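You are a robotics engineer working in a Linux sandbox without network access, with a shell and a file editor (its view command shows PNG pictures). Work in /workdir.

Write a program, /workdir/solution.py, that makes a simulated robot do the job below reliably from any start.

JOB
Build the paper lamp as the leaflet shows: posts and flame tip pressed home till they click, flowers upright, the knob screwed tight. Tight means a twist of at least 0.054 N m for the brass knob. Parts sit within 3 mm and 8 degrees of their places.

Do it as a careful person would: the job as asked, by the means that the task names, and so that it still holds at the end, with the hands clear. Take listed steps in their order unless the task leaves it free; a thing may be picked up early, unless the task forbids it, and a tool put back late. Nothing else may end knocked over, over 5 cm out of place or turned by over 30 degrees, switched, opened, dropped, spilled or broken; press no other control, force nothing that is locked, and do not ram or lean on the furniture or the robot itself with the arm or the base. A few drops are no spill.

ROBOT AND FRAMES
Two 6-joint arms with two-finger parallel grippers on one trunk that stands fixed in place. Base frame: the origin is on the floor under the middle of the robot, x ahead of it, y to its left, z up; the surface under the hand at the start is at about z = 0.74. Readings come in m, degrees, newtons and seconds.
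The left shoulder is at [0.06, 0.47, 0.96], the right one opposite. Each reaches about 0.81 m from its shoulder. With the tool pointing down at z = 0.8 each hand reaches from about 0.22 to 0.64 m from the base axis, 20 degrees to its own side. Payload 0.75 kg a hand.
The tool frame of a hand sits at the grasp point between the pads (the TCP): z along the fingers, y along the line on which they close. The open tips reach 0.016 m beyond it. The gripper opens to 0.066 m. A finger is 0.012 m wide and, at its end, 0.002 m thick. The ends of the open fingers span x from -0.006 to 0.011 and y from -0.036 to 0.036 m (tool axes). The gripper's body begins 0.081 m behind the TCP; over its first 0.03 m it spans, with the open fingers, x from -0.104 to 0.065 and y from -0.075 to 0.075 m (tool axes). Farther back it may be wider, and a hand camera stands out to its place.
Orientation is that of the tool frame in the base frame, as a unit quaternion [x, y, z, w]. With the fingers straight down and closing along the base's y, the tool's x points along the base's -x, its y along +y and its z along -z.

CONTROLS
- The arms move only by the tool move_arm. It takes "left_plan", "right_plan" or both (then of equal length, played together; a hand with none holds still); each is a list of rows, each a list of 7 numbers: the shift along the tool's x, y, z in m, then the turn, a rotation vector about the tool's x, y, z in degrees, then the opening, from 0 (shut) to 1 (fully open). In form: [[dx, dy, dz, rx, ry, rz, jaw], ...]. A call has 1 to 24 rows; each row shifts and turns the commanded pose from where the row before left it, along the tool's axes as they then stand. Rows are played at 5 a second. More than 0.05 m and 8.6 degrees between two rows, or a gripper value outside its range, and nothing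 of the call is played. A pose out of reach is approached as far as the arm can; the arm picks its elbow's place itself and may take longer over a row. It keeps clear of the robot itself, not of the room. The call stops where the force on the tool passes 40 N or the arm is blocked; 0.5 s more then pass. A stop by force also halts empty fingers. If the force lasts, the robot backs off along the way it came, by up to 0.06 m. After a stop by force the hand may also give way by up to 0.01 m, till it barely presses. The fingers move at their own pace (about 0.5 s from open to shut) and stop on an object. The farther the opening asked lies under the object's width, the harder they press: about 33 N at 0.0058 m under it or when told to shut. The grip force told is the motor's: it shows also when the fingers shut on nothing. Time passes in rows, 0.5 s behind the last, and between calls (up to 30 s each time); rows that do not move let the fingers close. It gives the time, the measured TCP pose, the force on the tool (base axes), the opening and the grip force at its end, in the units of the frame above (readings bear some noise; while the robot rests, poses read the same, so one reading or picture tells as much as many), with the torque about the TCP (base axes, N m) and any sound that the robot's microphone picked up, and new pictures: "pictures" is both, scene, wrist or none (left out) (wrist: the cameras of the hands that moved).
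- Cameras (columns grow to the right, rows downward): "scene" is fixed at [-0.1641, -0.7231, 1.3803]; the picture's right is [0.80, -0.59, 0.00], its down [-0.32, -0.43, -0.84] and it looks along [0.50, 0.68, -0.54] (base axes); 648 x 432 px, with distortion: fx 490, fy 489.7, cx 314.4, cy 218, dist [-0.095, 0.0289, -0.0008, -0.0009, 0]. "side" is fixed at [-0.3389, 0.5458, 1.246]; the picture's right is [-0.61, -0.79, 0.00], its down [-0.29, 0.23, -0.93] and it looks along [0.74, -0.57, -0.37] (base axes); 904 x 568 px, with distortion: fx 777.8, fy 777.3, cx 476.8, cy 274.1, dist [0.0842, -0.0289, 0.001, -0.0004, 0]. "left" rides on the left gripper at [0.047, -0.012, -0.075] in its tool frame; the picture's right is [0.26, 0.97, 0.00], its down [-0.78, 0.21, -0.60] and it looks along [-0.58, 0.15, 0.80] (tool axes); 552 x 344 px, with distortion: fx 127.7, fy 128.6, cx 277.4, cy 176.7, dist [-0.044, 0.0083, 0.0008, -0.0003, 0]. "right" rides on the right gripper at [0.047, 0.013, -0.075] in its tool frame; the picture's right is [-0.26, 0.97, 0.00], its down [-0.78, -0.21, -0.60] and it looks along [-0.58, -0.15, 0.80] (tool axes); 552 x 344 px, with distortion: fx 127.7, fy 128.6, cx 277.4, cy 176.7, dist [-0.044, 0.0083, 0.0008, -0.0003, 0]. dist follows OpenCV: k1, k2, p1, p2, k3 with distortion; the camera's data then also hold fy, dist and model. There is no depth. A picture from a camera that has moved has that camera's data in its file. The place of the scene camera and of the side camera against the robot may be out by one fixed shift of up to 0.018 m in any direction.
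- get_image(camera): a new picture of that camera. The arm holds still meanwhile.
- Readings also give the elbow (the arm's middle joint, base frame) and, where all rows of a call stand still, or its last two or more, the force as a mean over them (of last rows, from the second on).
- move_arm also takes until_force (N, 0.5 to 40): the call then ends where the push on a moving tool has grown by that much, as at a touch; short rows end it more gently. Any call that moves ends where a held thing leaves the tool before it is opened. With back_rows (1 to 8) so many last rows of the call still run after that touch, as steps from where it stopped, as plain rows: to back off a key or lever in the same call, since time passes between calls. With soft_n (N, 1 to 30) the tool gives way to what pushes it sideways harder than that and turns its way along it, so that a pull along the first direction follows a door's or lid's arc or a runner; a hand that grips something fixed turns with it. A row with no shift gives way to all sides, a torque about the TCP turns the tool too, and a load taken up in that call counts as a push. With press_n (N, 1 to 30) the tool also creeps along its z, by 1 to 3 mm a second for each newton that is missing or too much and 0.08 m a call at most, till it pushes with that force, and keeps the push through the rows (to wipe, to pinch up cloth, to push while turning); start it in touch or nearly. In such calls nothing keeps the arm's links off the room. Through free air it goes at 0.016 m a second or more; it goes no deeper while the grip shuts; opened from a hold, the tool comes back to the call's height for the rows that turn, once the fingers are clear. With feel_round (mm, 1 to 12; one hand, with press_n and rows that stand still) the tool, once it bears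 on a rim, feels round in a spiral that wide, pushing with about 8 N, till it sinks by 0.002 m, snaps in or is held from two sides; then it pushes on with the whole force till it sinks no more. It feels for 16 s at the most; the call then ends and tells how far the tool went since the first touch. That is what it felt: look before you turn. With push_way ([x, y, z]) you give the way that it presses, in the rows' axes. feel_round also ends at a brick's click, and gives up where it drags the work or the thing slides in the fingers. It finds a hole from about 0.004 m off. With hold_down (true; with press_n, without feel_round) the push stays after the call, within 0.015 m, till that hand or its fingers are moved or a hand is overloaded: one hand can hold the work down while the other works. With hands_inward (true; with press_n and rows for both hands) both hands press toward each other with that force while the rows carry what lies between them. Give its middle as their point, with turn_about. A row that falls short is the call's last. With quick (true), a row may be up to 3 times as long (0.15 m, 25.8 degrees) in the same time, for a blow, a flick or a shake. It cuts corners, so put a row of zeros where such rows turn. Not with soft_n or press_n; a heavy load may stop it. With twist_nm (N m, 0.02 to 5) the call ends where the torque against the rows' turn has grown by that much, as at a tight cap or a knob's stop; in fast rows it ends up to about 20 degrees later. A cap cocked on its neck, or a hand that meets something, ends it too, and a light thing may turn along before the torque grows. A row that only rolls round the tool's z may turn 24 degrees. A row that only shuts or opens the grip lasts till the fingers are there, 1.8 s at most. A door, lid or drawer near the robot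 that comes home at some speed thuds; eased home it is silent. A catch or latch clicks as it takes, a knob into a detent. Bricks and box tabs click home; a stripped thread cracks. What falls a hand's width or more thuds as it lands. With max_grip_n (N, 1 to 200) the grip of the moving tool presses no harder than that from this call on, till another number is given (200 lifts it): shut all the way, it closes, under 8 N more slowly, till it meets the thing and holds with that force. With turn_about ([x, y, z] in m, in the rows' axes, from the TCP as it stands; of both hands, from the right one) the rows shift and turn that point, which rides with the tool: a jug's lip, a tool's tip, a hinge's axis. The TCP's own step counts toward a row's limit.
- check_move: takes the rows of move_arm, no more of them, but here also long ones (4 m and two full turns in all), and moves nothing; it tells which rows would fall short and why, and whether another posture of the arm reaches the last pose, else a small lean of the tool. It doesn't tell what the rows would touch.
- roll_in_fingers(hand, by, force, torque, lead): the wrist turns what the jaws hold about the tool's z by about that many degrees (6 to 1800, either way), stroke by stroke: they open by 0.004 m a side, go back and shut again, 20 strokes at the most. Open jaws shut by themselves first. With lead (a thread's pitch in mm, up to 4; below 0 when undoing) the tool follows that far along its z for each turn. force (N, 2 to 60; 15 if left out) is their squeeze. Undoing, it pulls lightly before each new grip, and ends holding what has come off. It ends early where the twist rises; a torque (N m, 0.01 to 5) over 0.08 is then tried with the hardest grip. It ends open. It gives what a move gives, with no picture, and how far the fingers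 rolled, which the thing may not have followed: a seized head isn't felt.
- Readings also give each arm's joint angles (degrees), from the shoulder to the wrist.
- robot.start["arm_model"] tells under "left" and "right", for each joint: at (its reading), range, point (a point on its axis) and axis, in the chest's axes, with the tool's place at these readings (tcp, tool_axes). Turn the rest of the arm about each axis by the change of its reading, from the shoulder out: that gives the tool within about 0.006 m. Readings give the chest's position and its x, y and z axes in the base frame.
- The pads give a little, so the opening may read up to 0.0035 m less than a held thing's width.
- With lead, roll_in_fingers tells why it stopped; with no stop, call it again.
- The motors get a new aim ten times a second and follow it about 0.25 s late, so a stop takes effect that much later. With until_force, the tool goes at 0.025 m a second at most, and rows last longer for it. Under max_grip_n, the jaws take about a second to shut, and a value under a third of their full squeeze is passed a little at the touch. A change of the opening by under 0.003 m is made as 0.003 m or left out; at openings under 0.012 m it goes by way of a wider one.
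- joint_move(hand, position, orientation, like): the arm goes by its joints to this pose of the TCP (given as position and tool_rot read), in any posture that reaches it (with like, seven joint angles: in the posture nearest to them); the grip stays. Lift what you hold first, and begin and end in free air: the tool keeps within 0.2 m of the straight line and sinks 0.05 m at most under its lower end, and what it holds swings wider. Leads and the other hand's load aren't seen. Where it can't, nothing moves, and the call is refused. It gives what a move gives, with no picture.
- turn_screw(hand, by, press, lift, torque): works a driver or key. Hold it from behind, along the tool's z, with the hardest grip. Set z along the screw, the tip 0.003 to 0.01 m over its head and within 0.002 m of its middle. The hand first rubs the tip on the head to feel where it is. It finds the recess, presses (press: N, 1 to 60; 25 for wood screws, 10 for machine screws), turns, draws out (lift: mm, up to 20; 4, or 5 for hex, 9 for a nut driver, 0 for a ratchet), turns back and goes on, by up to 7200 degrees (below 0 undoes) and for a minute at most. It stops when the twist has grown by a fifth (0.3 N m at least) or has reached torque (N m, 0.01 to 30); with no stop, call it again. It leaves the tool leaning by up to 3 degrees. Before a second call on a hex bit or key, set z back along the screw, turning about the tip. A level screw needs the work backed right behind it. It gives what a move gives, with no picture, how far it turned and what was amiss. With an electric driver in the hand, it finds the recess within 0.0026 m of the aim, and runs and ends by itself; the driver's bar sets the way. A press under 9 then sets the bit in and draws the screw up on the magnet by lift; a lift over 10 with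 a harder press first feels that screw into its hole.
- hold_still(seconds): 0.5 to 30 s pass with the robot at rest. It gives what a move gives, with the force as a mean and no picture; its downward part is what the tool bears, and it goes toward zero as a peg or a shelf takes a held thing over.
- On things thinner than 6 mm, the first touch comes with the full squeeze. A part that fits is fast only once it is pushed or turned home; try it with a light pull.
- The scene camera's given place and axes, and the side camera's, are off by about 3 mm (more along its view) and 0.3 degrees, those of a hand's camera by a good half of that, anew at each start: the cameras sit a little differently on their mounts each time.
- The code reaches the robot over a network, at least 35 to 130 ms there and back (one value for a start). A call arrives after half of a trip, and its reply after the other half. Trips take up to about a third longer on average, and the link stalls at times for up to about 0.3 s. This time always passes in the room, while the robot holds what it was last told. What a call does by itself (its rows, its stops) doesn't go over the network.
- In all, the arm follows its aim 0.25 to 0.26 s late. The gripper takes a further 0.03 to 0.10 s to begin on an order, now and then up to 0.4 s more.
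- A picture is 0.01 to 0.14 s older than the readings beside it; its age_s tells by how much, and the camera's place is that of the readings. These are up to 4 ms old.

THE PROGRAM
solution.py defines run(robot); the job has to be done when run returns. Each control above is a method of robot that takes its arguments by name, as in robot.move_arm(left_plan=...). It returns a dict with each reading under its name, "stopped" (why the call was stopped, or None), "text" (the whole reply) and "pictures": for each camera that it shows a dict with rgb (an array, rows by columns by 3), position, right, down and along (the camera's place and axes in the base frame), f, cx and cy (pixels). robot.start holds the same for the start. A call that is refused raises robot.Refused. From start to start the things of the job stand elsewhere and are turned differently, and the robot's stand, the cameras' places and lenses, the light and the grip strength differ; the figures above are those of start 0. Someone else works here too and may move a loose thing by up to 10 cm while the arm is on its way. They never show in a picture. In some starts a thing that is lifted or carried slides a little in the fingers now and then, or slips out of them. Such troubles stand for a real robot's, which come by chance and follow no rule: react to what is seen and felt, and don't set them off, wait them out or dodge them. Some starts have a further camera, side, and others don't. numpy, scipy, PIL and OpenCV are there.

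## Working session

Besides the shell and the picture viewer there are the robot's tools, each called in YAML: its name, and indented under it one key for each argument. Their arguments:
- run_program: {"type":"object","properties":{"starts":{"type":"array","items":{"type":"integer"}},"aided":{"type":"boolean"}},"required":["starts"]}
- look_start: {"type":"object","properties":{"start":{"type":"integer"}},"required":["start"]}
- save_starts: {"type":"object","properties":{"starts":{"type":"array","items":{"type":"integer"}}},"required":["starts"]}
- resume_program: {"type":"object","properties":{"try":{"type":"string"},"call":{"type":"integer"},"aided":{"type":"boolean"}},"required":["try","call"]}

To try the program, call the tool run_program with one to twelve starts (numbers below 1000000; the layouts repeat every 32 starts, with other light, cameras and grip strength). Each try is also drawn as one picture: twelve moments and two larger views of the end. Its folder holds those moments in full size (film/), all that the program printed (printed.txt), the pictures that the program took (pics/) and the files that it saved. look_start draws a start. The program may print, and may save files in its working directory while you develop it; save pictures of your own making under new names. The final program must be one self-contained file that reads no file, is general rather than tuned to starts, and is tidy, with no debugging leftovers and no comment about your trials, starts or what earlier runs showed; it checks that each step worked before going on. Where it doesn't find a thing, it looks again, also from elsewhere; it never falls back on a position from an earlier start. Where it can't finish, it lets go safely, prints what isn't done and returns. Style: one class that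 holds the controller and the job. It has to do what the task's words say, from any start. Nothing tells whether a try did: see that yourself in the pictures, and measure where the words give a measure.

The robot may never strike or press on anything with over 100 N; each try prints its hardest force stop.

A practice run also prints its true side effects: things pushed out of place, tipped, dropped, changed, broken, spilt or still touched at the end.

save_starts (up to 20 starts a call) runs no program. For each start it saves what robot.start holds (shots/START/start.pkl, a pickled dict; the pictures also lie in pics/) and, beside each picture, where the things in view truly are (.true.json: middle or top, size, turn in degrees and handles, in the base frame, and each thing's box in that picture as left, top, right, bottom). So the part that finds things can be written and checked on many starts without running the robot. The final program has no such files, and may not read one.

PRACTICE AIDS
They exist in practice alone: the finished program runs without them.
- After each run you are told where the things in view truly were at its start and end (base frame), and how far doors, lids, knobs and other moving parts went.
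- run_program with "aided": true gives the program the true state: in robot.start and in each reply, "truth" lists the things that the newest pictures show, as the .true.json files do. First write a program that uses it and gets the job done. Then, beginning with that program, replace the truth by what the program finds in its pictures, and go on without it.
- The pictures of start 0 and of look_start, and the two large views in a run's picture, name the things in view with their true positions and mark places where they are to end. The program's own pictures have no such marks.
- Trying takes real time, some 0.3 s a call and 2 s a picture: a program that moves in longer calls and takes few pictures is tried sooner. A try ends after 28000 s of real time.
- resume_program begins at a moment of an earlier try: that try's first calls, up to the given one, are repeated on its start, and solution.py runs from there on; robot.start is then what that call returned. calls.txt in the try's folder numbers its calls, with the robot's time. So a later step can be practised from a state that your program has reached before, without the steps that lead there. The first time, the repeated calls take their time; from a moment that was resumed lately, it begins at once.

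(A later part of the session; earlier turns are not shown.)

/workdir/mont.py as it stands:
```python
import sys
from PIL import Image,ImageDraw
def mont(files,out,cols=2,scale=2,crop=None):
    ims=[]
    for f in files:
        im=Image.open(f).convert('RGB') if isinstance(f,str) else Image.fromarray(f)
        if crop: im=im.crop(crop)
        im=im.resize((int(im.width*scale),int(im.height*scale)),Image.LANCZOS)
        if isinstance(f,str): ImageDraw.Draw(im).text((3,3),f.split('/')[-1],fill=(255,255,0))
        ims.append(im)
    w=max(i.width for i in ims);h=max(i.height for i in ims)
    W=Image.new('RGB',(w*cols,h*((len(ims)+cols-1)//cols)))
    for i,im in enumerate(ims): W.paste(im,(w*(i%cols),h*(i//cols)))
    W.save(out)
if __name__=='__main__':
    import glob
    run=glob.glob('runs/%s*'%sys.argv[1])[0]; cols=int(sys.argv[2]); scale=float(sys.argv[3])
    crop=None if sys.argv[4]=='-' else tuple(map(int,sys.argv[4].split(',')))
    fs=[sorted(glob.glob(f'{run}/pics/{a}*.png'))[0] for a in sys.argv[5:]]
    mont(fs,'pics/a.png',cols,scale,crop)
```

```bash
cd /workdir && cat src/70_see.py src/50_parts.py; cat dev/show.py dev/shf.py dev/st.py; ls runs | tail -12; ls runs/030_start16 | head -30
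```

```text
    # Looking.

    def snap(self, arm):
        """A picture of the hand's camera, with the pose that the calibration gives it."""
        view = make_view(self.listen(self.robot.get_image(camera=arm.side))["pictures"][arm.side])
        arm.q = joints_near(arm.side, arm.q, view.pose @ inverse(arm.mount), (1e4, 1e4))
        opening, other = round(arm.width, 3), self.other(arm)
        if opening not in arm.masks:
            arm.masks[opening] = past_fingers(view, arm.eye, opening)
        view.free, view.pose, view.grey, view.opening = arm.masks[opening], self.camera_at(arm, arm.q), arm.grey, arm.width
        view.blockers = [self.board, make_thing("hand", hand_shape(other.width), self.tool(other), 0.002)]
        return view

    def look(self, arm):
        """A picture whose pose is put right on the mat's grid, which also calibrates the arm."""
        view = self.snap(arm)
        marks, slope = grid_marks(view), self.model_slope(arm, arm.q)
        if arm.anchor is None:
            fit = self.search_grid(arm, view, marks, 11)
        else:
            cover = [make_thing(thing.name, thing.shape, thing.pose, 0.002) for thing in self.things if thing.pose is not None]
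            bare = unblocked(view, at_height(view.pose, marks.ray, MAT_Z + 0.0025), view.blockers + cover)
            marks = Record(**{key: column[bare] for key, column in vars(marks).items()})
            weight = np.linalg.inv(slope @ arm.covariance @ slope.T + 2 * MODEL_SCATTER)
            fit = fit_grid(marks, view.pose, (view.pose, weight))
            if fit.share < 0.65:
                far = self.search_grid(arm, view, marks, 3)
                fit = far if far.share > 0.7 and far.hits > 1.3 * fit.hits + 150 else fit
        view.sure = fit.hits > 100 and fit.share > 0.6
        if view.sure:
            self.learn(arm, fit)
            view.pose = self.camera_at(arm, arm.q)
            cells = np.floor((fit.points[:, :2] - MAT_MIDDLE) / GRID)
            cells, counts = np.unique(cells, axis=0, return_counts=True)
            middles = (cells[counts > 3] + 0.5) * GRID + MAT_MIDDLE
            if len(middles) > 15:
                middles = project(view, np.c_[middles, np.full(len(middles), MAT_Z)])
                view.grey = arm.grey = np.median(sample(view.soft, middles), axis=0)
        self.carry_along(arm)
        view.blockers += [copy_at(thing, thing.pose) for thing in self.things if thing.pose is not None]
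        return view

    def search_grid(self, arm, view, marks, span):
        """Finds the grid from far off; at first sight the board's outline tells which cell is which."""
        fits = [fit_grid(marks, guess) for guess in grid_guesses(marks, view.pose, self.tool(arm)[:3, 3], span)]
        fit = max(fits, key=lambda each: each.hits, default=Record(hits=0, share=0.0))
        if arm.anchor is None and fit.hits:
            cells = GRID * np.array([(i, j, 0) for i in range(-3, 4) for j in range(-3, 4)])
            likeness = board_likeness(Record(**{**vars(view), "pose": fit.pose}), cells)
            fit = fit_grid(marks, shifted(fit.pose, cells[likeness.argmax()]))
        return fit

    def viewpoint(self, arm, point, span, shun, across, margin=0.025):
        """Joint readings to see a point from this far: unlike the views to shun, from above or slantwise along an axis."""
        sight, found = unit(np.array([-0.26, -0.06 * MIRROR[arm.side], 1.0])), []
        for azimuth, tilt in itertools.product(range(-120, 121, 20), range(-20, 61, 15)):
            axes = tool_pose(point, azimuth, tilt)
            q = self.solve(arm, shifted(axes, -axes[:3, :3] @ (arm.eye[:3, 3] + span * sight)))
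            if q is not None and self.comfort(q) > 3:
                way = axes[:3, :3] @ sight
                alike = sum(max(0.0, 1 - norm(way - unit(point - view.pose[:3, 3])) / 0.6) for view in shun)
                apt = way[2] if across is None else 0.7 * way[2] - abs(way @ across)
                found.append((2 * apt + 2 * alike + 0.15 * norm(q - arm.q) - 0.01 * min(self.comfort(q), 25), q))
        for _, q in sorted(found, key=lambda each: each[0]):
            eye = self.camera_at(arm, q)[:3, 3]
            tall = [thing for thing in self.things if thing.pose is not None and thing is not arm.held
                    and distance(thing.shape, apply(inverse(thing.pose), point)) > 0.004]
            if self.clearance(arm, [q])[0] > margin and not any(
                    hidden(t.shape, apply(inverse(t.pose), eye), apply(inverse(t.pose), [point]), 0.003)[0] for t in tall):
                return q
        return None

    def inspect(self, arm, point, span, shun=(), across=None):
        """A view of a point from about this far, or None where the arm cannot get one."""
        for farther in (1.0, 1.25, 1.6):
            q = self.viewpoint(arm, np.asarray(point, float), span * farther, shun, across)
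            if q is not None:
                self.travel(arm, q)
                return self.look(arm)
        return None

    def find_board(self):
        """Places the board roughly, from the first pictures of all cameras."""
        shifts = np.array([(-x, -y, 0) for x in np.arange(0.3, 0.7, 0.02) for y in np.arange(-0.3, 0.3, 0.02)])
        likeness = 0.0
        for name, picture in self.robot.start["pictures"].items():
            view = make_view(picture)
            if name in MIRROR:
                view.free = past_fingers(view, getattr(self, name).eye, FULL_OPENING)
            likeness = likeness + board_likeness(view, shifts)
        for arm in self.arms:
            arm.errors[12:] = shifts[likeness.argmax()]

    def calibrate(self, arm, points):
        """Looks over the arm's side of the board; the views also show where the camera sits on the hand."""
        views = []
        for point in points:
            view = self.inspect(arm, [*point, MAT_Z], 0.23 if views else 0.27, views[-1:])
            views += [view] if view and view.sure else []
        if len(views) < 2:
            raise Stuck("the %s hand's camera does not find the craft board" % arm.side)
        own = [Record(**{**vars(view), "pose": arm.eye, "free": np.ones_like(view.free), "blockers": []})
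               for view in views]
        fit = fit_edges(own, [make_thing("fingers", finger_edges(arm.width), np.eye(4))], leeway(0.002, 0, 0))
        if fit.quality > 0.5:
            arm.eye, arm.masks = inverse(fit.pose) @ arm.eye, {}
        return views


# The parts. Each has its origin in the middle of its underside and z up.

def turned(profile, warm=True):
    """A shape turned from a (radius, height) profile."""
    solids = [cylinder(2 * min(a[0], b[0]) + abs(a[0] - b[0]) * 0.5 - 2e-4, (a[1], b[1]))
              for a, b in zip(profile, profile[1:]) if b[1] > a[1]]
    return make_shape(solids, [], profile, 0.0015, warm)


CORNERS = [(0.05 * i, 0.05 * j) for i in (-1, 1) for j in (-1, 1)]
BASE_TOP, SOCKET_DEPTH, POST_TOP, GROOVE = 0.022, 0.013, 0.145, 0.0024
BASE = make_shape([prism(0.1316, (0, 0.0218)), cylinder(0.0492, (0, 0.0284))],
                  [prism(0.0169, (BASE_TOP - SOCKET_DEPTH, 0.03), at) for at in CORNERS]
                  + [cylinder(0.0395, (0.0218, 0.03))],
                  [(0.03, 0.022), (0.0248, 0.022), (0.0248, 0.0285), (0.0195, 0.0285), (0.0195, 0.022), (0, 0.022)])
POST = make_shape([prism(0.016, (0, POST_TOP)), cylinder(0.0078, (0, 0.154))],
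                  [box(*pair, (0.0123, 0.146)) for side in ((0.0046, 0.009), (-0.009, -0.0046))
                   for pair in ((side, (-GROOVE, GROOVE)), ((-GROOVE, GROOVE), side))],
                  [(0.004, POST_TOP), (0.004, 0.154), (0.003, 0.155), (0, 0.155)])
PANE = make_shape([box((-0.045, 0.045), (-0.002, 0.002), (0, 0.13))],
                  [box((-0.0351, 0.0351), face, (0.007, 0.123)) for face in ((-0.003, -0.0019), (0.0019, 0.003))])
PANE_CORNERS = np.array([-0.045 * X, 0.045 * X])
LID = make_shape([prism(0.128, (0, 0.01)), cylinder(0.0058, (0, 0.02))],
                 [prism(0.0098, (-0.001, 0.011), at) for at in CORNERS]
                 + [prism(0.033, (-0.001, 0.011), 0.49 * np.array(at)) for at in CORNERS],
                 [(0.003, 0.01), (0.003, 0.02), (0, 0.02)])
CANDLE = turned([(0, 0), (0.019, 0), (0.019, 0.0414), (0.0034, 0.0414), (0.0034, 0.049), (0, 0.049)], warm=False)
FLAME = turned([(0, 0), (0.008, 0), (0.008, 0.0095), (0.0089, 0.015), (0.006, 0.025), (0.0005, 0.035), (0, 0.035)])
KNOB = turned([(0, 0), (0.0086, 0), (0.0086, 0.012), (0.0138, 0.012), (0.0138, 0.0208), (0, 0.0208)])

# The board with its rack and rails, the room round it, and a hand as it blocks a view.
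RACK = box((-0.04, 0.07), (0.11, 0.305), (MAT_Z, 0.776))
SLOTS = [pose([0.015, 0.135 + 0.048 * k, 0.75]) for k in range(4)]
BEDS = [pose([-0.125 + 0.048 * k, -0.1122, 0.766], turn(X * np.pi / 2)) for k in range(4)]
BOARD = make_shape([RACK] + [box((-0.15, 0.045), (y - 0.005, y + 0.005), (MAT_Z, 0.758)) for y in (-0.23, -0.15)])
ROOM = Record(solids=[box((DESK_EDGE, 0.6), (-0.9, 0.9), (0.6, DESK_Z)),
                      box(*np.c_[MAT_MIDDLE - MAT_HALF, MAT_MIDDLE + MAT_HALF], (0.6, MAT_Z)),
                      box((0.1, 0.6), (-0.9, 0.9), (0.6, 0.78)), box((0.17, 0.6), (-0.9, 0.9), (0.6, 0.9)),
                      box((0.12, 0.6), (-0.5, 0), (0.6, 0.86)), box((0.15, 0.6), (-0.5, 0), (0.6, 1.01)),
                      box((DESK_EDGE, 0.6), (0.47, 0.9), (0.6, 0.87)), box((DESK_EDGE, 0.6), (-0.9, -0.56), (0.6, 0.8)),
                      box((-0.12, 0.6), (-0.9, -0.68), (0.97, 1.3)), box((0.25, 0.6), (-0.9, 0.9), (0.6, 2))])
TRUNK = Record(solids=[box((-0.5, 0.178), (-0.62, 0.62), (0, 0.836))])
PEDESTAL = Record(solids=[cylinder(0.31, (-0.3, -0.11)), cylinder(0.22, (-0.3, 0.04))])


def hand_shape(opening):
    blocks = [box((-0.02, 0.025), (-0.075, 0.075), (-0.1, -0.075)), box((-0.105, 0.068), (-0.024, 0.024), (-0.14, -0.068)),
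              prism(0.075, (-0.5, -0.1))]
    for depth, side in itertools.product(np.arange(0.008, 0.095, 0.008), (-1, 1)):
        size = min(depth, 0.07)
        across = sorted(side * (opening / 2 + np.array([0.0, 0.002 + 0.35 * size])))
        blocks.append(box((-0.001 - 0.33 * size, 0.01 + 0.3 * size), across, (0.016 - depth, 0.024 - depth)))
    return Record(solids=blocks, holes=[], low=np.array([-0.105, -0.075, -0.5]), high=np.array([0.068, 0.075, 0.016]))


def finger_edges(opening):
    """The outline of both fingers, as a shape without a body."""
    lines = np.vstack([(FINGER_OUTLINE + Y * opening / 2) * [1, side, 1] for side in (-1, 1)])
    counts = np.ceil(norm(lines[:, 1] - lines[:, 0], axis=1) / 0.002).astype(int)
    return Record(points=np.vstack([np.linspace(*line, n) for line, n in zip(lines, counts)]),
                  tangents=np.repeat(unit(lines[:, 1] - lines[:, 0]), counts, 0), flanks=np.zeros((0, 4)),
                  solids=[], holes=[], low=np.zeros(3), high=np.zeros(3), warm=False)


def board_likeness(view, shifts):
    """How well warm wood and grey mat in a view match the board's plan, for each shift of the camera."""
    points = np.array([(x, y, MAT_Z) for x in np.arange(-0.18, 0.1, 0.01) for y in np.arange(-0.455, 0.46, 0.014)])
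    warm = (np.abs(points[:, :2] - MAT_MIDDLE) > MAT_HALF).any(1)
    points[warm, 2] = DESK_Z
    for block in (*BOARD.solids, prism(0.132, (0, MAT_Z + BASE_TOP))):
        on = ((points[:, :2] > block.low[:2]) & (points[:, :2] < block.high[:2])).all(1)
        points[on, 2], warm[on] = block.high[2], True
    pixels = project(view, points - np.asarray(shifts)[:, None])
    colour = sample(view.soft, pixels)
    weight = in_sight(view, pixels) * (colour.mean(-1) > 60) + 1e-6
    warmth = np.log(colour[..., 0] / colour[..., 2])
    a, b = (c - (c * weight).sum(1, keepdims=True) / weight.sum(1, keepdims=True) for c in (warmth, warm + 0 * warmth))
    return (a * b * weight).sum(1) / np.sqrt((a * a * weight).sum(1) * len(points) + 1e-9)
# show.py run half scale cols n1 n2 ... : crops round the held part's origin (or TCP) with overlays
from dv import *
run=sys.argv[1]; h=int(sys.argv[2]); sc=float(sys.argv[3]); cols=int(sys.argv[4]); V=load(run); ims=[]
for a in sys.argv[5:]:
    v=V[int(a.rstrip('r'))]; held=[b for b in v.blockers if b.name==v.held]; lamp=[b for b in v.blockers if b.name in v.lamp]
    c=held[0].pose[:3,3] if held else v.tool[:3,3]
    ims.append(draw(v,[] if a.endswith('r') else [g for g in (held,lamp) if g],c if h else None,(h,int(h*0.8)),sc))
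mont(ims,'/workdir/pics/a.png',cols,1)
# shf.py run name half scale cols n.. : crops round a named thing; suffix r = raw
from dv import *
run,name=sys.argv[1:3]; h=int(sys.argv[3]); sc=float(sys.argv[4]); cols=int(sys.argv[5]); V=load(run); ims=[]
for a in sys.argv[6:]:
    v=V[int(a.rstrip('r'))]; th=[b for b in v.blockers if b.name==name][:1]
    ims.append(draw(v,[] if a.endswith('r') else [th],middle_of(th[0]),(h,int(h*0.8)),sc))
mont(ims,'/workdir/pics/a.png',cols,1)
from dv import *
import core
core.note=lambda *a:None; LampBuilder.named=lambda s,k:[t for t in s.things if kind_of(t)==k]
def state(path):
    j=object.__new__(LampBuilder); d,_=pickle.load(open('/workdir/runs/'+path,'rb')); vars(j).update(d)
    for t in j.things: t.shape=getattr(core,kind_of(t).upper())
    return j
029_start16
029_start17
029_start19
029_start4
030_start0
030_start10
030_start16
030_start17
030_start19
030_start3
030_start6
030_start7
calls.txt
film
film.png
log.txt
moves.pkl
pics
printed.txt
solution.py
state_02.pkl
state_03.pkl
state_04.pkl
state_05.pkl
state_06.pkl
state_07.pkl
state_08.pkl
views.pkl
```

```bash
cd /workdir && awk '{ if (match($0,/#[0-9]+/)) { n=substr($0,RSTART+1,RLENGTH-1)+0; if (n>=528 && n<=620) print } }' runs/030_start16/log.txt | cut -c9-200 | sed 's/  */ /g' | head -90
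```

```text
#530] look 104 left sure [ 0.09 -0.25 -0.02 -0.00 -0.05 0.07]
#533] look 105 left sure [ 0.09 -0.19 0.26 0.02 -0.03 0.01]
#533] lamp 0.83 3105 [ -0.73 -0.70 747.77] 0.47 [ 0.05 0.06 0.30 0.32 0.25 0.05]
#533] misfit pane 1 0.92 669 [-0.30 -0.27 0.76] [ 0.10 -0.03 -0.28] [ 0.13 0.15 0.07 0.05 0.10 0.10]
#533] SAVED 08 533
#533] route pane 2 0.81 left left 33.0 33.0
#537] look 106 left sure [-0.10 0.15 0.13 -0.19 -0.12 -0.02]
#537] take pane 2 0.77 326 [ 0.06 0.18 -0.08]
#540] gripped 0.0024 26.1 [ 1.09 -1.21 0.35]
#542] look 107 left sure [-0.14 0.09 0.25 -0.06 -0.04 0.02]
#542] grip 0.8 0.8 [ 0.63 0.41 0.10]
#545] look 108 left sure [ 0.09 -0.09 0.51 -0.19 0.03 0.03]
#545] lamp 0.81 1236 [ -0.68 0.04 747.95] 0.53 [ 0.11 0.15 0.84 0.53 0.54 0.14]
#545] grip 0.64 0.68 [-0.21 -0.91 -0.04]
#549] look 109 right UNSURE [ 0.17 0.50 0.35 0.10 -0.20 -0.04]
#550] look 110 left sure [-0.02 -0.22 0.48 -0.15 0.04 0.00]
#550] lamp 0.82 1214 [ -0.63 -0.03 747.94] 0.6 [ 0.11 0.15 0.84 0.53 0.53 0.13]
#551] look 111 right UNSURE [-0.11 0.52 -0.10 0.09 -0.06 -0.01]
#551] watcher 0.69 1220 [-0.27 -0.26 -1.09]
#551] swing 0.64 322 [-2.04 -8.17 3.85]
#551] grip 0.59 0.7 [-1.22 -0.45 -0.26]
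#554] look 112 left sure [ 0.20 0.36 0.25 -0.19 0.09 -0.01]
#554] lamp 0.79 986 [ -0.51 0.50 748.00] 0.57 [ 0.13 0.17 0.82 0.61 0.57 0.15]
#555] look 113 right UNSURE [ 0.10 0.13 0.04 0.06 0.00 -0.02]
#555] watcher 0.69 1221 [-0.19 -0.82 -1.19]
#555] swing 0.51 247 [-9.89 -5.94 4.56]
#555] grip 0.53 0.62 [-5.68 -0.28 -0.55]
#559] look 114 left sure [-0.06 0.40 0.04 -0.06 0.11 0.05]
#559] lamp 0.77 877 [ -0.49 0.99 748.07] 0.57 [ 0.21 0.16 0.79 0.76 0.64 0.36]
#560] look 115 right UNSURE [ 0.10 0.13 0.04 0.06 0.00 -0.02]
#560] watcher 0.7 1236 [-0.20 -1.22 -1.34]
#560] swing 0.61 304 [-16.05 -7.43 8.82]
#560] grip 0.41 0.64 SLID [-13.87 -0.35 -7.91]
#564] look 116 left sure [ 0.12 0.27 0.23 -0.13 0.08 0.02]
#564] lamp 0.8 887 [ -0.84 0.79 748.11] 0.53 [ 0.20 0.17 0.78 0.76 0.61 0.35]
#565] look 117 right UNSURE [ 0.10 0.13 0.04 0.06 0.00 -0.02]
#565] watcher 0.71 1242 [ 0.06 -1.18 -1.31]
#565] swing 0.58 291 [ 4.30 -1.70 -2.42]
#565] grip 0.69 0.69 [-2.94 2.49 -0.16]
#569] look 118 left sure [-0.20 0.23 0.51 -0.12 0.11 0.03]
#569] lamp 0.8 666 [ -0.69 0.92 748.07] 0.51 [ 0.24 0.20 0.75 0.85 0.68 0.45]
#570] look 119 right UNSURE [ 0.10 0.13 0.04 0.06 0.00 -0.02]
#570] watcher 0.69 1219 [-0.08 -1.20 -1.17]
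#570] swing 0.65 375 [-4.91 -7.45 2.66]
#570] grip 0.65 0.68 [-1.66 -0.62 -0.46]
#572] near [13.97 -3.56 13.30] -0.57 [ 0.00 0.00 0.00]
#576] look 120 left sure [ 0.27 0.24 0.01 -0.13 0.15 -0.02]
#576] lamp 0.85 666 [ -0.34 0.88 748.03] 0.43 [ 0.25 0.22 0.76 0.88 0.67 0.46]
#577] look 121 right UNSURE [ 0.10 0.13 0.03 0.06 0.00 -0.02]
#577] watcher 0.7 1237 [-0.38 -1.16 -1.14]
#577] swing 0.46 241 [-19.25 -2.24 8.87]
#577] grip 0.44 0.59 [-3.19 0.20 -0.21]
#581] look 122 left sure [ 0.27 -0.20 -0.08 -0.18 0.07 0.00]
#581] lamp 0.84 582 [ -0.66 1.24 747.96] 0.84 [ 0.28 0.31 0.75 0.95 0.69 0.56]
#582] look 123 right UNSURE [ 0.10 0.13 0.03 0.06 0.00 -0.02]
#582] watcher 0.69 1222 [-0.02 -1.43 -1.19]
#582] swing 0.49 284 [-24.37 -6.17 11.94]
#582] grip 0.45 0.63 [-3.55 -0.31 -0.39]
#584] near [ 7.19 2.54 12.74] -0.3 [-1.20 0.90 0.00]
#588] look 124 left sure [-0.18 0.11 0.32 -0.12 0.08 0.01]
#588] lamp 0.87 543 [ -0.95 1.07 748.09] 1.06 [ 0.29 0.32 0.72 0.95 0.73 0.57]
#589] look 125 right UNSURE [ 0.10 0.13 -0.06 0.06 0.00 -0.02]
#589] watcher 0.68 1203 [ 0.41 -1.11 -1.59]
#589] swing 0.54 289 [-38.56 -4.61 17.88]
#589] grip 0.39 0.59 [-6.98 -3.08 -0.81]
#593] look 126 left sure [ 0.35 0.04 0.09 -0.15 0.14 -0.03]
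#593] lamp 0.87 421 [ -1.01 1.02 747.98] 1.27 [ 0.28 0.33 0.68 0.96 0.80 0.55]
#594] look 127 right UNSURE [ 0.10 0.13 -0.06 0.06 0.00 -0.02]
#594] watcher 0.68 1201 [ 0.56 -1.19 -1.58]
#594] swing 0.54 300 [-25.40 -6.58 12.00]
#594] grip 0.44 0.63 [-7.18 0.46 -0.59]
#598] look 128 left sure [ 0.14 0.06 0.06 -0.13 0.04 0.03]
#598] lamp 0.91 326 [ -0.92 1.16 747.90] 1.28 [ 0.27 0.32 0.66 0.95 0.87 0.52]
#599] look 129 right UNSURE [ 0.10 0.13 -0.06 0.06 0.00 -0.02]
#599] watcher 0.69 1214 [ 0.59 -1.22 -1.49]
#599] swing 0.65 341 [-21.65 -6.69 10.17]
#599] grip 0.46 0.67 [-3.29 -0.74 -0.61]
#603] look 130 left sure [ 0.15 0.24 0.12 -0.12 0.05 -0.04]
#603] lamp 0.88 264 [ -1.15 1.02 747.82] 1.35 [ 0.26 0.32 0.67 0.95 0.89 0.49]
#604] look 131 right UNSURE [ 0.10 0.13 -0.06 0.06 0.00 -0.02]
#604] watcher 0.68 1207 [ 0.73 -1.17 -1.35]
#604] swing 0.61 315 [-18.00 -6.67 8.29]
#604] grip 0.47 0.66 [-1.53 -0.14 -0.49]
#606] near [ 6.64 -0.78 11.68] -0.54 [-1.20 0.05 0.00]
#610] look 132 left sure [ 0.03 0.30 0.11 -0.12 0.09 0.01]
#610] lamp 0.91 252 [ -1.19 1.19 747.80] 1.48 [ 0.28 0.33 0.67 0.95 0.89 0.52]
#611] look 133 right UNSURE [ 0.10 0.13 -0.06 0.06 0.00 -0.02]
#611] watcher 0.69 1218 [ 0.75 -1.13 -1.34]
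#611] swing 0.61 323 [-24.13 -6.29 10.99]
#611] grip 0.44 0.62 [-5.01 -0.31 -0.57]
```

```bash
cd /workdir/dev && cat dv.py | head -60; python3 show.py 030_start16 0 1.3 2 108 111 121 125 && echo ok
```

```text
import pickle,numpy as np,sys,glob,json,time
sys.path.insert(0,'/workdir/dev');sys.path.insert(0,'/workdir')
from core import *
import core
from mont import mont
np.set_printoptions(precision=2,suppress=True,linewidth=200,floatmode='fixed',sign=' ')
def mmdeg(t): return np.r_[t[:3]*1000,deg(t[3:])]
def shape_of(n):
    n=n.rstrip('0123456789 ').split()[-1].upper()
    return getattr(core,n,None)
def load(run):
    out=[]
    for i,d in enumerate(pickle.load(open((glob.glob(f'/workdir/runs/{run}')+glob.glob(f'/workdir/runs/{run}*'))[0]+'/views.pkl','rb'))):
        v=Record(**d); v.rgb=d['rgb'].astype(np.float32); v.soft=cv2.GaussianBlur(v.rgb,(0,0),0.6)+14; v.size=np.array(v.rgb.shape[1::-1])
        v.free=np.unpackbits(d['free']).reshape(v.rgb.shape[:2]).astype(np.float32); v.n=i
        v.blockers=[make_thing(n,hand_shape(0.066) if n=='hand' else shape_of(n),p,g) for n,p,g in d['blockers']]
        v.tag=d.get('tag'); out.append(v)
    return out
def draw(v,groups=(),centre=None,half=(70,50),scale=4,mask=False,gamma=0.7):
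    """crop around 3D centre, overlay edges"""
    c=v.size/2 if centre is None else project(v,np.array(centre,float)); 
    if centre is None: half=(v.size[0]//2,v.size[1]//2)
    o=np.round(c-half).astype(int)
    M=np.array([[scale,0,(0.5-o[0])*scale-.5],[0,scale,(0.5-o[1])*scale-.5]],float)
    src=255*(v.rgb/255)**gamma
    if mask: src=src*(0.6+0.4*v.free[...,None])+(1-v.free[...,None])*[0,0,60]
    im=cv2.warpAffine(src,M,(int(2*half[0]*scale),int(2*half[1]*scale)),flags=cv2.INTER_CUBIC).clip(0,255).astype(np.uint8)
    for g,col in zip(groups,[(255,0,0),(0,255,0),(0,255,255),(255,0,255)]*5):
        P=visible_edges(v,g)[0] if isinstance(g,list) else g
        for p in project(v,P)@M[:,:2].T+M[:,2]: cv2.circle(im,tuple(np.round(p).astype(int)),1 if scale>=4 else 0,col,-1)
    cv2.putText(im,str(v.n),(3,14),0,0.5,(255,255,0))
    return im
ok
```

View /workdir/pics/a.png

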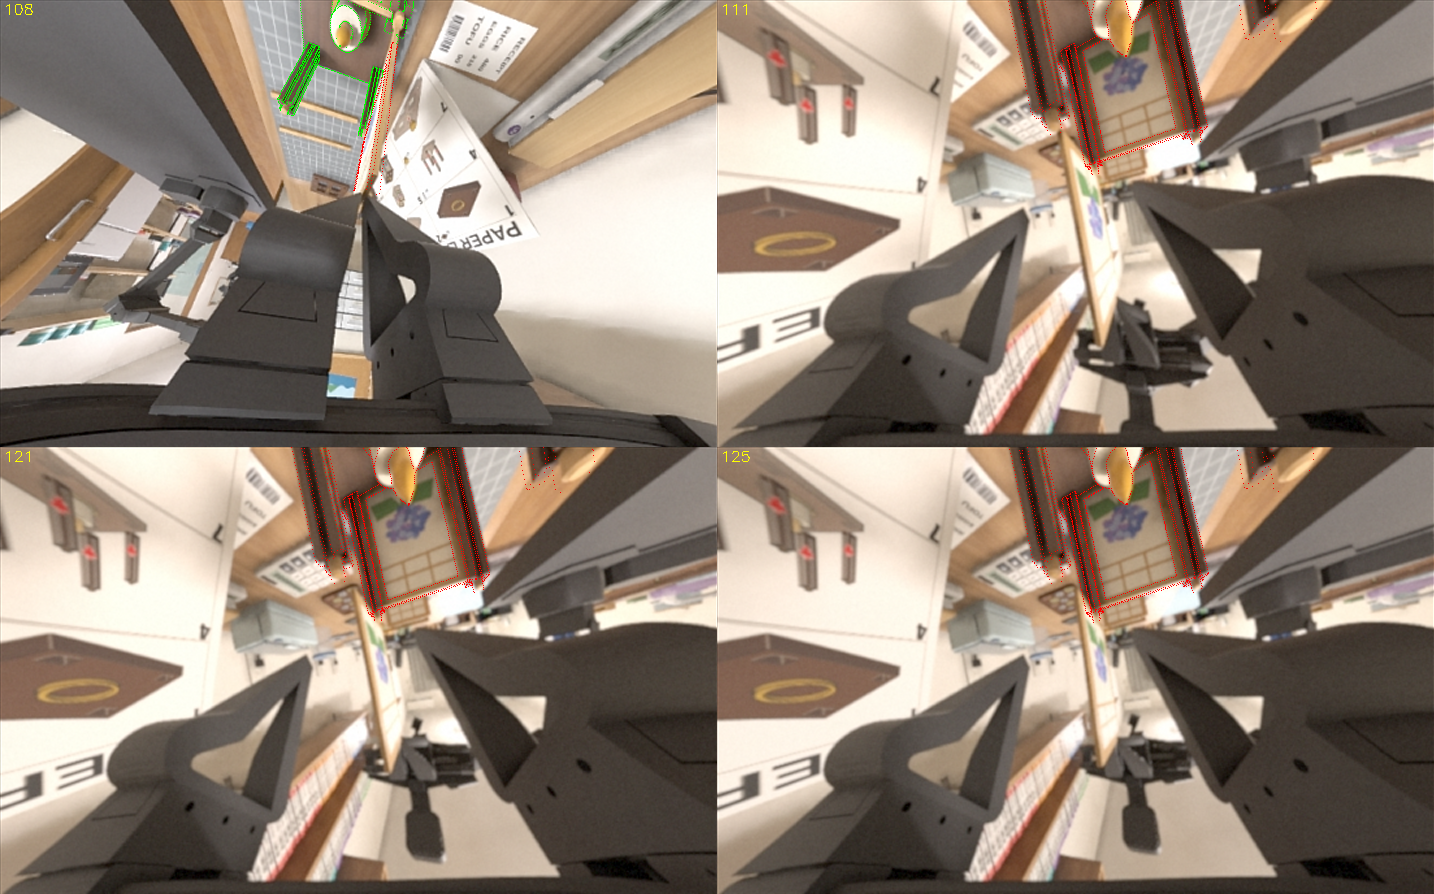

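```bash
cd /workdir && awk '{ if (match($0,/#[0-9]+/)) { n=substr($0,RSTART+1,RLENGTH-1)+0; if (n>=612) print } }' runs/030_start16/log.txt | grep -v " look \| lamp \|watcher" | cut -c9-170 | sed 's/  */ /g' | head -70; grep -n "route\|sites\|drag" runs/030_start16/log.txt | cut -c1-170 | head -30
```

```text
#616] swing 0.64 329 [-17.86 -6.15 8.15]
#616] grip 0.47 0.65 [-2.71 0.76 -0.55]
#621] swing 0.61 318 [-15.09 -5.87 7.23]
#621] grip 0.47 0.65 [-1.80 0.63 -0.54]
#623] near [ 6.84 -0.24 10.90] -0.32 [-1.20 0.12 0.00]
#628] swing 0.6 295 [-24.35 -4.38 11.20]
#628] grip 0.46 0.65 [-4.98 -0.63 -0.72]
#633] swing 0.61 321 [-15.58 -5.42 8.44]
#633] grip 0.45 0.67 [-1.82 0.89 -0.46]
#638] swing 0.61 319 [-13.86 -5.00 7.86]
#638] grip 0.46 0.66 [-7.86 0.11 -0.46]
#643] swing 0.7 386 [-5.43 -5.07 4.36]
#643] grip 0.57 0.77 [-3.31 0.31 -0.18]
#648] swing 0.68 355 [-1.73 -4.04 1.60]
#648] grip 0.61 0.76 [-1.57 0.18 -0.03]
#650] near [ 7.53 1.01 12.39] -0.42 [-1.20 0.10 0.00]
#663] sighting base 0.51 0.67 [ -6.97 6.54 762.77]
#663] sighting base 0.49 0.65 [ -8.81 7.13 763.66]
#674] sighting base 0.72 0.73 [ -0.82 -0.01 762.51]
#674] sighting base 0.72 0.73 [ -0.79 0.06 762.45]
#686] sighting base 0.76 0.73 [ -0.93 -0.31 762.15]
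#686] sighting base 0.75 0.73 [ -0.96 -0.40 762.25]
#686] TROUBLE the base is not to be found
#697] sighting base 0.74 0.73 [ -0.80 -0.01 762.42]
#697] sighting base 0.72 0.73 [ -0.83 0.09 762.48]
#709] sighting base 0.77 0.7 [ -0.97 -0.33 762.46]
#709] sighting base 0.77 0.7 [ -0.96 -0.34 762.38]
#709] TROUBLE the base is not to be found
#720] sighting base 0.73 0.74 [ -0.70 -0.01 762.36]
#720] sighting base 0.72 0.74 [ -0.75 -0.07 762.45]
#732] sighting base 0.77 0.74 [ -0.92 -0.41 762.03]
#732] sighting base 0.76 0.73 [ -0.97 -0.40 762.11]
#732] TROUBLE the base is not to be found
#743] sighting base 0.72 0.72 [ -0.56 0.15 761.98]
#743] sighting base 0.72 0.73 [ -0.60 0.08 762.08]
#755] sighting base 0.78 0.71 [ -0.93 -0.09 762.20]
#755] sighting base 0.77 0.71 [ -0.97 -0.25 762.31]
#755] TROUBLE the base is not to be found
#766] sighting base 0.74 0.72 [ -0.43 0.19 761.72]
#766] sighting base 0.74 0.73 [ -0.52 0.09 761.92]
#778] sighting base 0.76 0.71 [ -0.96 -0.37 762.41]
#778] sighting base 0.75 0.71 [ -0.95 -0.38 762.39]
#778] TROUBLE the base is not to be found
#778] GAVE UP the base is not to be found Traceback (most recent call last):
#785] grip 0.38 0.65 SLID [ 1.85 4.17 1.12]
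19:[  57.2 #41]    route candle 0.45 right right 30.0 30.0
57:[ 139.3 #104]    route flame 1.08 left left 50.0 50.0
86:[ 180.0 #141]    sites [  2.31   4.16   4.31  23.60   4.26   4.01   4.62   4.90   4.68   5.18]
90:[ 192.1 #147]    route post 3 0.62 right right 55.0 55.0
115:[ 229.7 #178]    route post 1 2.19 right right 45.0 45.0
305:[ 459.4 #391]    route post 2 0.99 right right 45.0 45.0
329:[ 497.6 #423]    route post 4 1.96 right left 60.0 55.0
368:[ 569.3 #481]    route pane 1 0.46 left left 22.0 22.0
417:[ 623.4 #533]    route pane 2 0.81 left left 33.0 33.0
```

View /workdir/runs/030_start16/film.png

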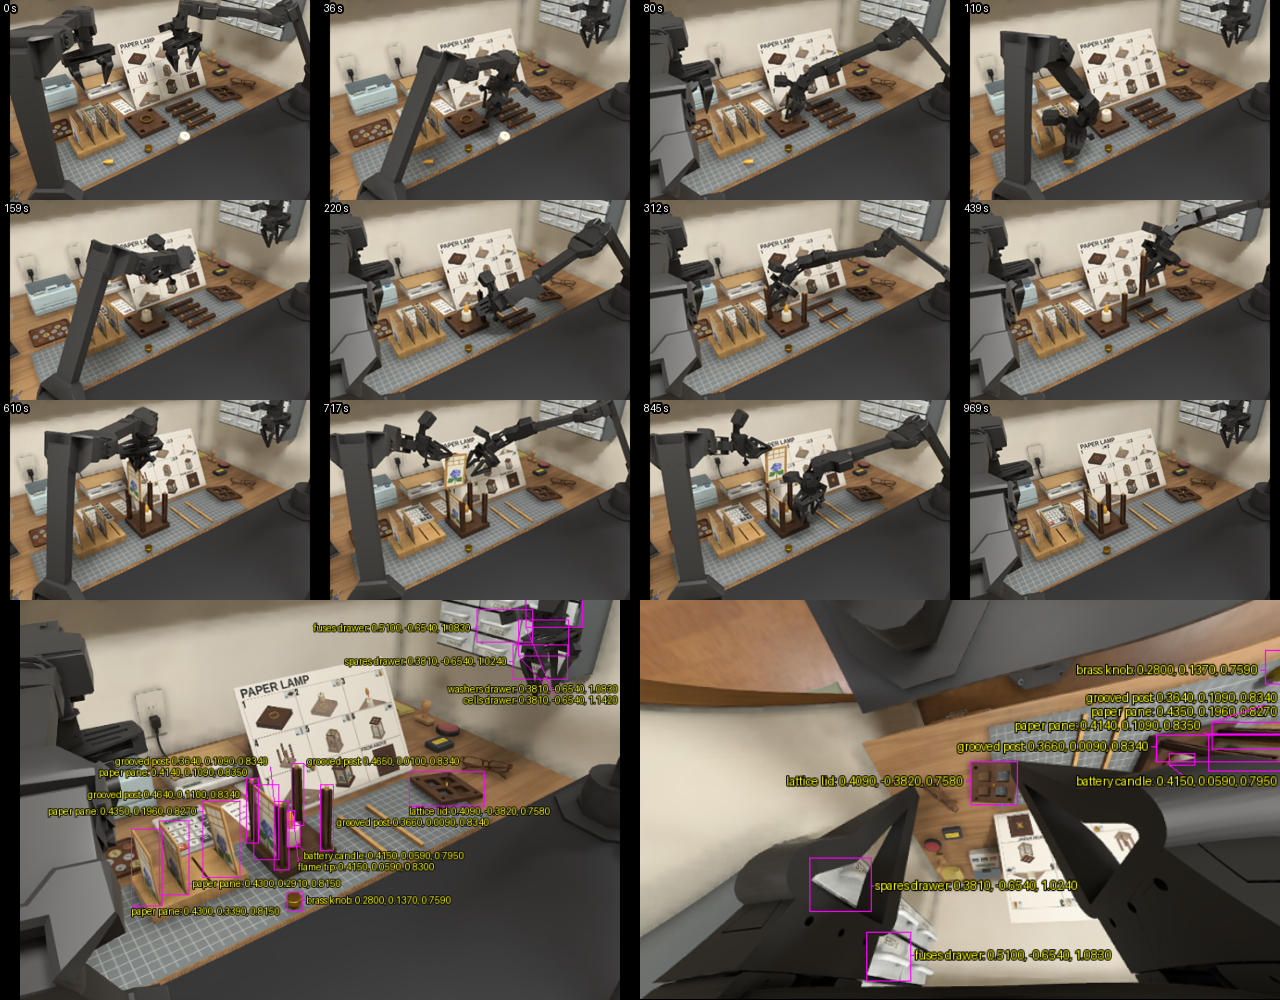

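```bash
cd /workdir && cat dev/syn.py; cat src/20_geom.py | sed -n 1,123p; grep -n "def hidden" -A22 src/40_shape.py; grep -n "def visible_edges" -A40 src/40_shape.py
```

```text
from st import *
def synth(bx,by,lamp=(0,0),stage='posts',yaw=0):
    j=state('021_start14/state_pane0.pkl')
    for a in j.arms:
        a.errors=np.r_[np.zeros(12),-bx,-by,0]; a.anchor=None; a.eye=a.mount.copy(); a.held=None; a.width=.066; a.jaw=1
        a.q=joints_for(a.side,tool_pose([0.24,-0.42*MIRROR[a.side],1.06]))
    j.things=[]; base=j.add('base',BASE,pose([*lamp,MAT_Z],turn(Z*rad(yaw)))); base.seat,base.ground,j.lamp=np.eye(4),MAT_Z,[base]
    for k in range(4):
        j.add('pane %d'%k,PANE,pose([0.015,0.135+0.048*k,0.75])); j.add('post %d'%k,POST,pose([-0.125+0.048*k,-0.1122,0.766],turn(X*np.pi/2)))
    for n,s in (('lid',LID),('candle',CANDLE),('flame',FLAME),('knob',KNOB)): j.add(n,s)
    return j
def mount(j,th,seat): th.seat=seat; j.lamp.append(th); j.move_lamp(j.lamp[0].pose)
def tilt(s): return round(deg(np.arccos(-s.grasp[2,2])))
def tag(s): return '%s%02d:%.1f'%(s.arm.side[0].upper(),tilt(s),s.cost) if s else '   --  '
def best(st,arm): return next((s for s in st if s.arm is arm),None)


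# Poses are 4 x 4 matrices; a twist is a shift and a rotation vector.

def pose(position=(0, 0, 0), rotation=np.eye(3)):
    out = np.eye(4)
    out[:3, :3], out[:3, 3] = rotation, position
    return out


def inverse(a):
    return pose(-a[:3, :3].T @ a[:3, 3], a[:3, :3].T)


def apply(a, points):
    return np.asarray(points, float) @ a[:3, :3].T + a[:3, 3]


def turn(vector):
    angle = norm(vector)
    if angle < 1e-12:
        return np.eye(3)
    x, y, z = np.asarray(vector) / angle
    k = np.array([[0, -z, y], [z, 0, -x], [-y, x, 0]])
    return np.eye(3) + np.sin(angle) * k + (1 - np.cos(angle)) * k @ k


def unit(v):
    return v / norm(v, axis=-1, keepdims=True)


def wrap(angle, period=2 * np.pi):
    return (angle + period / 2) % period - period / 2


def twisted(a, twist):
    """The pose shifted, and turned about its own origin, in base axes."""
    return pose(a[:3, 3] + twist[:3], turn(twist[3:]) @ a[:3, :3])


def twist_between(a, b):
    return np.r_[b[:3, 3] - a[:3, 3], Rotation.from_matrix(b[:3, :3] @ a[:3, :3].T).as_rotvec()]


def shifted(a, shift):
    return pose(a[:3, 3] + shift, a[:3, :3])


def heading(a):
    return np.arctan2(a[1, 0], a[0, 0])


def tool_pose(position, azimuth=0.0, tilt=0.0):
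    """Fingers down, then tilted toward the azimuth (degrees); the camera trails."""
    return pose(position, turn(Z * rad(azimuth)) @ turn(-Y * rad(tilt)) @ np.diag([-1.0, 1.0, -1.0]))


def chain(side, q):
    """The tool's pose, the joints' axes and a point on each axis."""
    s, shoulder = MIRROR[side], SHOULDER[side]
    waist = turn(Z * s * q[0])
    elbow = shoulder + waist @ turn(Y * (q[1] + ELBOW_BEND))[:, 2] * UPPER_ARM
    fore = waist @ turn(Y * (q[1] + q[2]))
    wrist = elbow + fore[:, 2] * FOREARM
    rolled = fore @ turn(Z * s * q[3])
    tool = rolled @ turn(Y * q[4]) @ turn(Z * s * q[5])
    axes = np.array([s * Z, waist[:, 1], waist[:, 1], s * fore[:, 2], rolled[:, 1], s * tool[:, 2]])
    return pose(wrist + tool[:, 2] * HAND, tool), axes, np.array([shoulder, shoulder, elbow, wrist, wrist, wrist])


def jacobian(side, q, point=None):
    tool, axes, origins = chain(side, q)
    point = tool[:3, 3] if point is None else point
    return np.vstack([np.cross(axes, point - origins).T, axes.T])


def joints_for(side, tool):
    """The elbow-up joint angles for a tool pose, or None where it is out of reach."""
    s = MIRROR[side]
    wrist = tool[:3, 3] - tool[:3, 2] * HAND - SHOULDER[side]
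    reach = norm(wrist)
    if not 0.1 < reach < UPPER_ARM + FOREARM - 1e-4:
        return None
    azimuth, slope = np.arctan2(wrist[1], wrist[0]), np.arctan2(norm(wrist[:2]), wrist[2])
    upper = slope - np.arccos((UPPER_ARM ** 2 + reach ** 2 - FOREARM ** 2) / (2 * UPPER_ARM * reach))
    fore = slope + np.arccos((FOREARM ** 2 + reach ** 2 - UPPER_ARM ** 2) / (2 * FOREARM * reach))
    m = (turn(Z * azimuth) @ turn(Y * fore)).T @ tool[:3, :3]
    return np.array([s * azimuth, upper - ELBOW_BEND, fore - upper + ELBOW_BEND, s * np.arctan2(m[1, 2], m[0, 2]),
                     np.arccos(np.clip(m[2, 2], -1, 1)), s * np.arctan2(m[2, 1], -m[2, 0])])


def joints_near(side, q, tool, trust):
    """Joint angles q, refined by a reading of the tool's pose that has this trust per m and per rad."""
    weight = np.repeat(trust, 3)
    for _ in range(2):
        slope, miss = jacobian(side, q) * weight[:, None], twist_between(chain(side, q)[0], tool) * weight
        q = q + np.linalg.solve(slope.T @ slope + np.eye(6) * 1e6, slope.T @ miss)
    return q


def dead_band(side, q):
    """The middle and the half width of the lead that each joint needs; both grow with the weight it bears."""
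    tool, axes, origins = chain(side, q)
    centres = [(origins[0] + origins[2]) / 2, (origins[2] + origins[3]) / 2, origins[3] + 0.09 * tool[:3, 2]]
    load = np.zeros(6)
    for centre, weight, count in zip(centres, LINK_WEIGHTS, (2, 4, 6)):
        load[:count] += (axes * np.cross(centre - origins, -Z * weight)).sum(1)[:count]
    return SAG * load, DEAD_BAND + BAND_GROWTH * np.abs(load)


@functools.lru_cache(None)
def hand_spheres(opening):
    """Rows of centre and radius that fill the hand, in its tool frame, with a margin that grows toward the wrist."""
    along = np.linspace(0, 1, 13)[:, None] ** 1.7
    finger = np.vstack([np.array([tip, 1.2, 14.8, 1.4]) * (1 - along) + np.array([root, 15.5, -55, 10.5]) * along
                        for tip, root in ((0.6, -13), (8.1, 21))] + [(-8, 16, -72, 13), (8, 16, -72, 13)])
    finger[:, 1] += 500 * opening
    body = [np.linspace((x, -64, -90, 14), (x, 64, -90, 14), 9) for x in (-9, 13)]
    body += [[(54, y, -82, 17), (40, y, -98, 14), (-88, y, -118, 24), (-60, y, -118, 24)] for y in (-10, 10)]
    body.append(np.linspace((0, 0, -122, 34), (0, 0, -200, 38), 4))
    balls = 1e-3 * np.vstack([finger, finger * [1, -1, 1, 1], *body])
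    balls[:, 3] += 0.04 * (0.015 - balls[:, 2])
    return balls
90:def hidden(shape, eye, points, grow=-2e-5):
91-    """Which points the shape hides from the eye."""
92-    steps = points - eye
93-    out = np.zeros(len(points), bool)
94-    enter, leave = passage(Record(low=shape.low, high=shape.high, round=False), eye, steps, grow)
95-    some = np.nonzero(np.maximum(enter, 0) < np.minimum(leave, 1))[0]
96-    if len(some):
97-        holes = [passage(hole, eye, steps[some], -grow) for hole in shape.holes]
98-        for solid in shape.solids:
99-            enter, leave = passage(solid, eye, steps[some], grow)
100-            enter, leave = np.maximum(enter, 0), np.minimum(leave, 1)
101-            blocked = enter < leave
102-            for first, last in holes:
103-                blocked &= (first > enter) | (last < leave)
104-            out[some] |= blocked
105-    return out
106-
107-
108-def distance(shape, points):
109-    """How far points lie outside a shape's solids."""
110-    nearest = np.inf
111-    for block in shape.solids:
112-        local = points - (block.low + block.high) / 2
129:def visible_edges(view, group):
130-    """The edge points of a group of things that a view shows: places, directions, whether on warm wood."""
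131-    names = [thing.name for thing in group]
132-    others, found = [thing for thing in view.blockers if thing.name not in names], []
133-    for thing in group:
134-        eye = apply(inverse(thing.pose), view.pose[:3, 3])
135-        points, tangents = outline(thing.shape, eye)
136-        seen = ~hidden(thing.shape, eye, points)
137-        points, tangents = apply(thing.pose, points[seen]), tangents[seen] @ thing.pose[:3, :3].T
138-        seen = unblocked(view, points, others + [other for other in group if other is not thing])
139-        found.append((points[seen], tangents[seen], np.full(seen.sum(), thing.shape.warm)))
140-    return [np.concatenate(column) for column in zip(*found)]
141-
142-
143-def edge_profiles(view, points, tangents, warm, pivot, reach):
144-    """For each edge point: how a twist about the pivot moves it, and the picture's edge strength across it."""
145-    pixels = project(view, points)
146-    gain = np.stack([(project(view, points + 1e-5 * axis) - pixels) / 1e-5 for axis in np.eye(3)], -1)
147-    along = np.einsum("nij,nj->ni", gain, tangents)
148-    length = np.maximum(norm(along, axis=1), 1e-9)
149-    along /= length[:, None]
150-    across = along[:, ::-1] * [1, -1]
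151-    shift = np.einsum("ni,nij->nj", across, gain)
152-    line = pixels[:, None] + across[:, None] * np.arange(-reach - 1.5, reach + 1.6, 0.5)[:, None]
153-    colour = sum(sample(view.soft, line + k * along[:, None]) for k in (-1, 0, 1)) / 3
154-    slope = (colour[:, 4:-2] - colour[:, 2:-4]) * 2 / (colour[:, 6:] + colour[:, :-6])
155-    grey = slope.mean(-1)
156-    strength = np.sqrt(grey ** 2 + 1.5 * ((slope - grey[..., None]) ** 2).sum(-1))
157-    warmth = np.log(colour[..., 0] / colour[..., 2] * view.grey[2] / view.grey[0])
158-    gate = np.where(warm[:, None], np.clip((np.maximum(warmth[:, 6:], warmth[:, :-6]) - 0.1) / 0.12, 0.1, 1), 1)
159-    gate = gate * in_sight(view, line[:, 3:-3])
160-    return Record(slope=np.c_[shift, np.cross(points - pivot, shift)], strength=strength, sign=np.sign(grey),
161-                  step=norm(colour[:, 4:-2] - colour[:, 2:-4], axis=-1), score=gate * strength / (strength + 0.06),
162-                  weight=np.minimum(length * 0.001, 1))
163-
164-
165-def nearest_edges(edges, width):
166-    """The offset in pixels of the likeliest edge on each profile, its score, and its brighter side."""
167-    s = edges.step
168-    offsets = (np.arange(s.shape[1]) - s.shape[1] // 2) * 0.5
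169-    merit = (edges.score * np.sqrt(edges.strength) * np.exp(-0.5 * (offsets / width) ** 2))[:, 1:-1]
```

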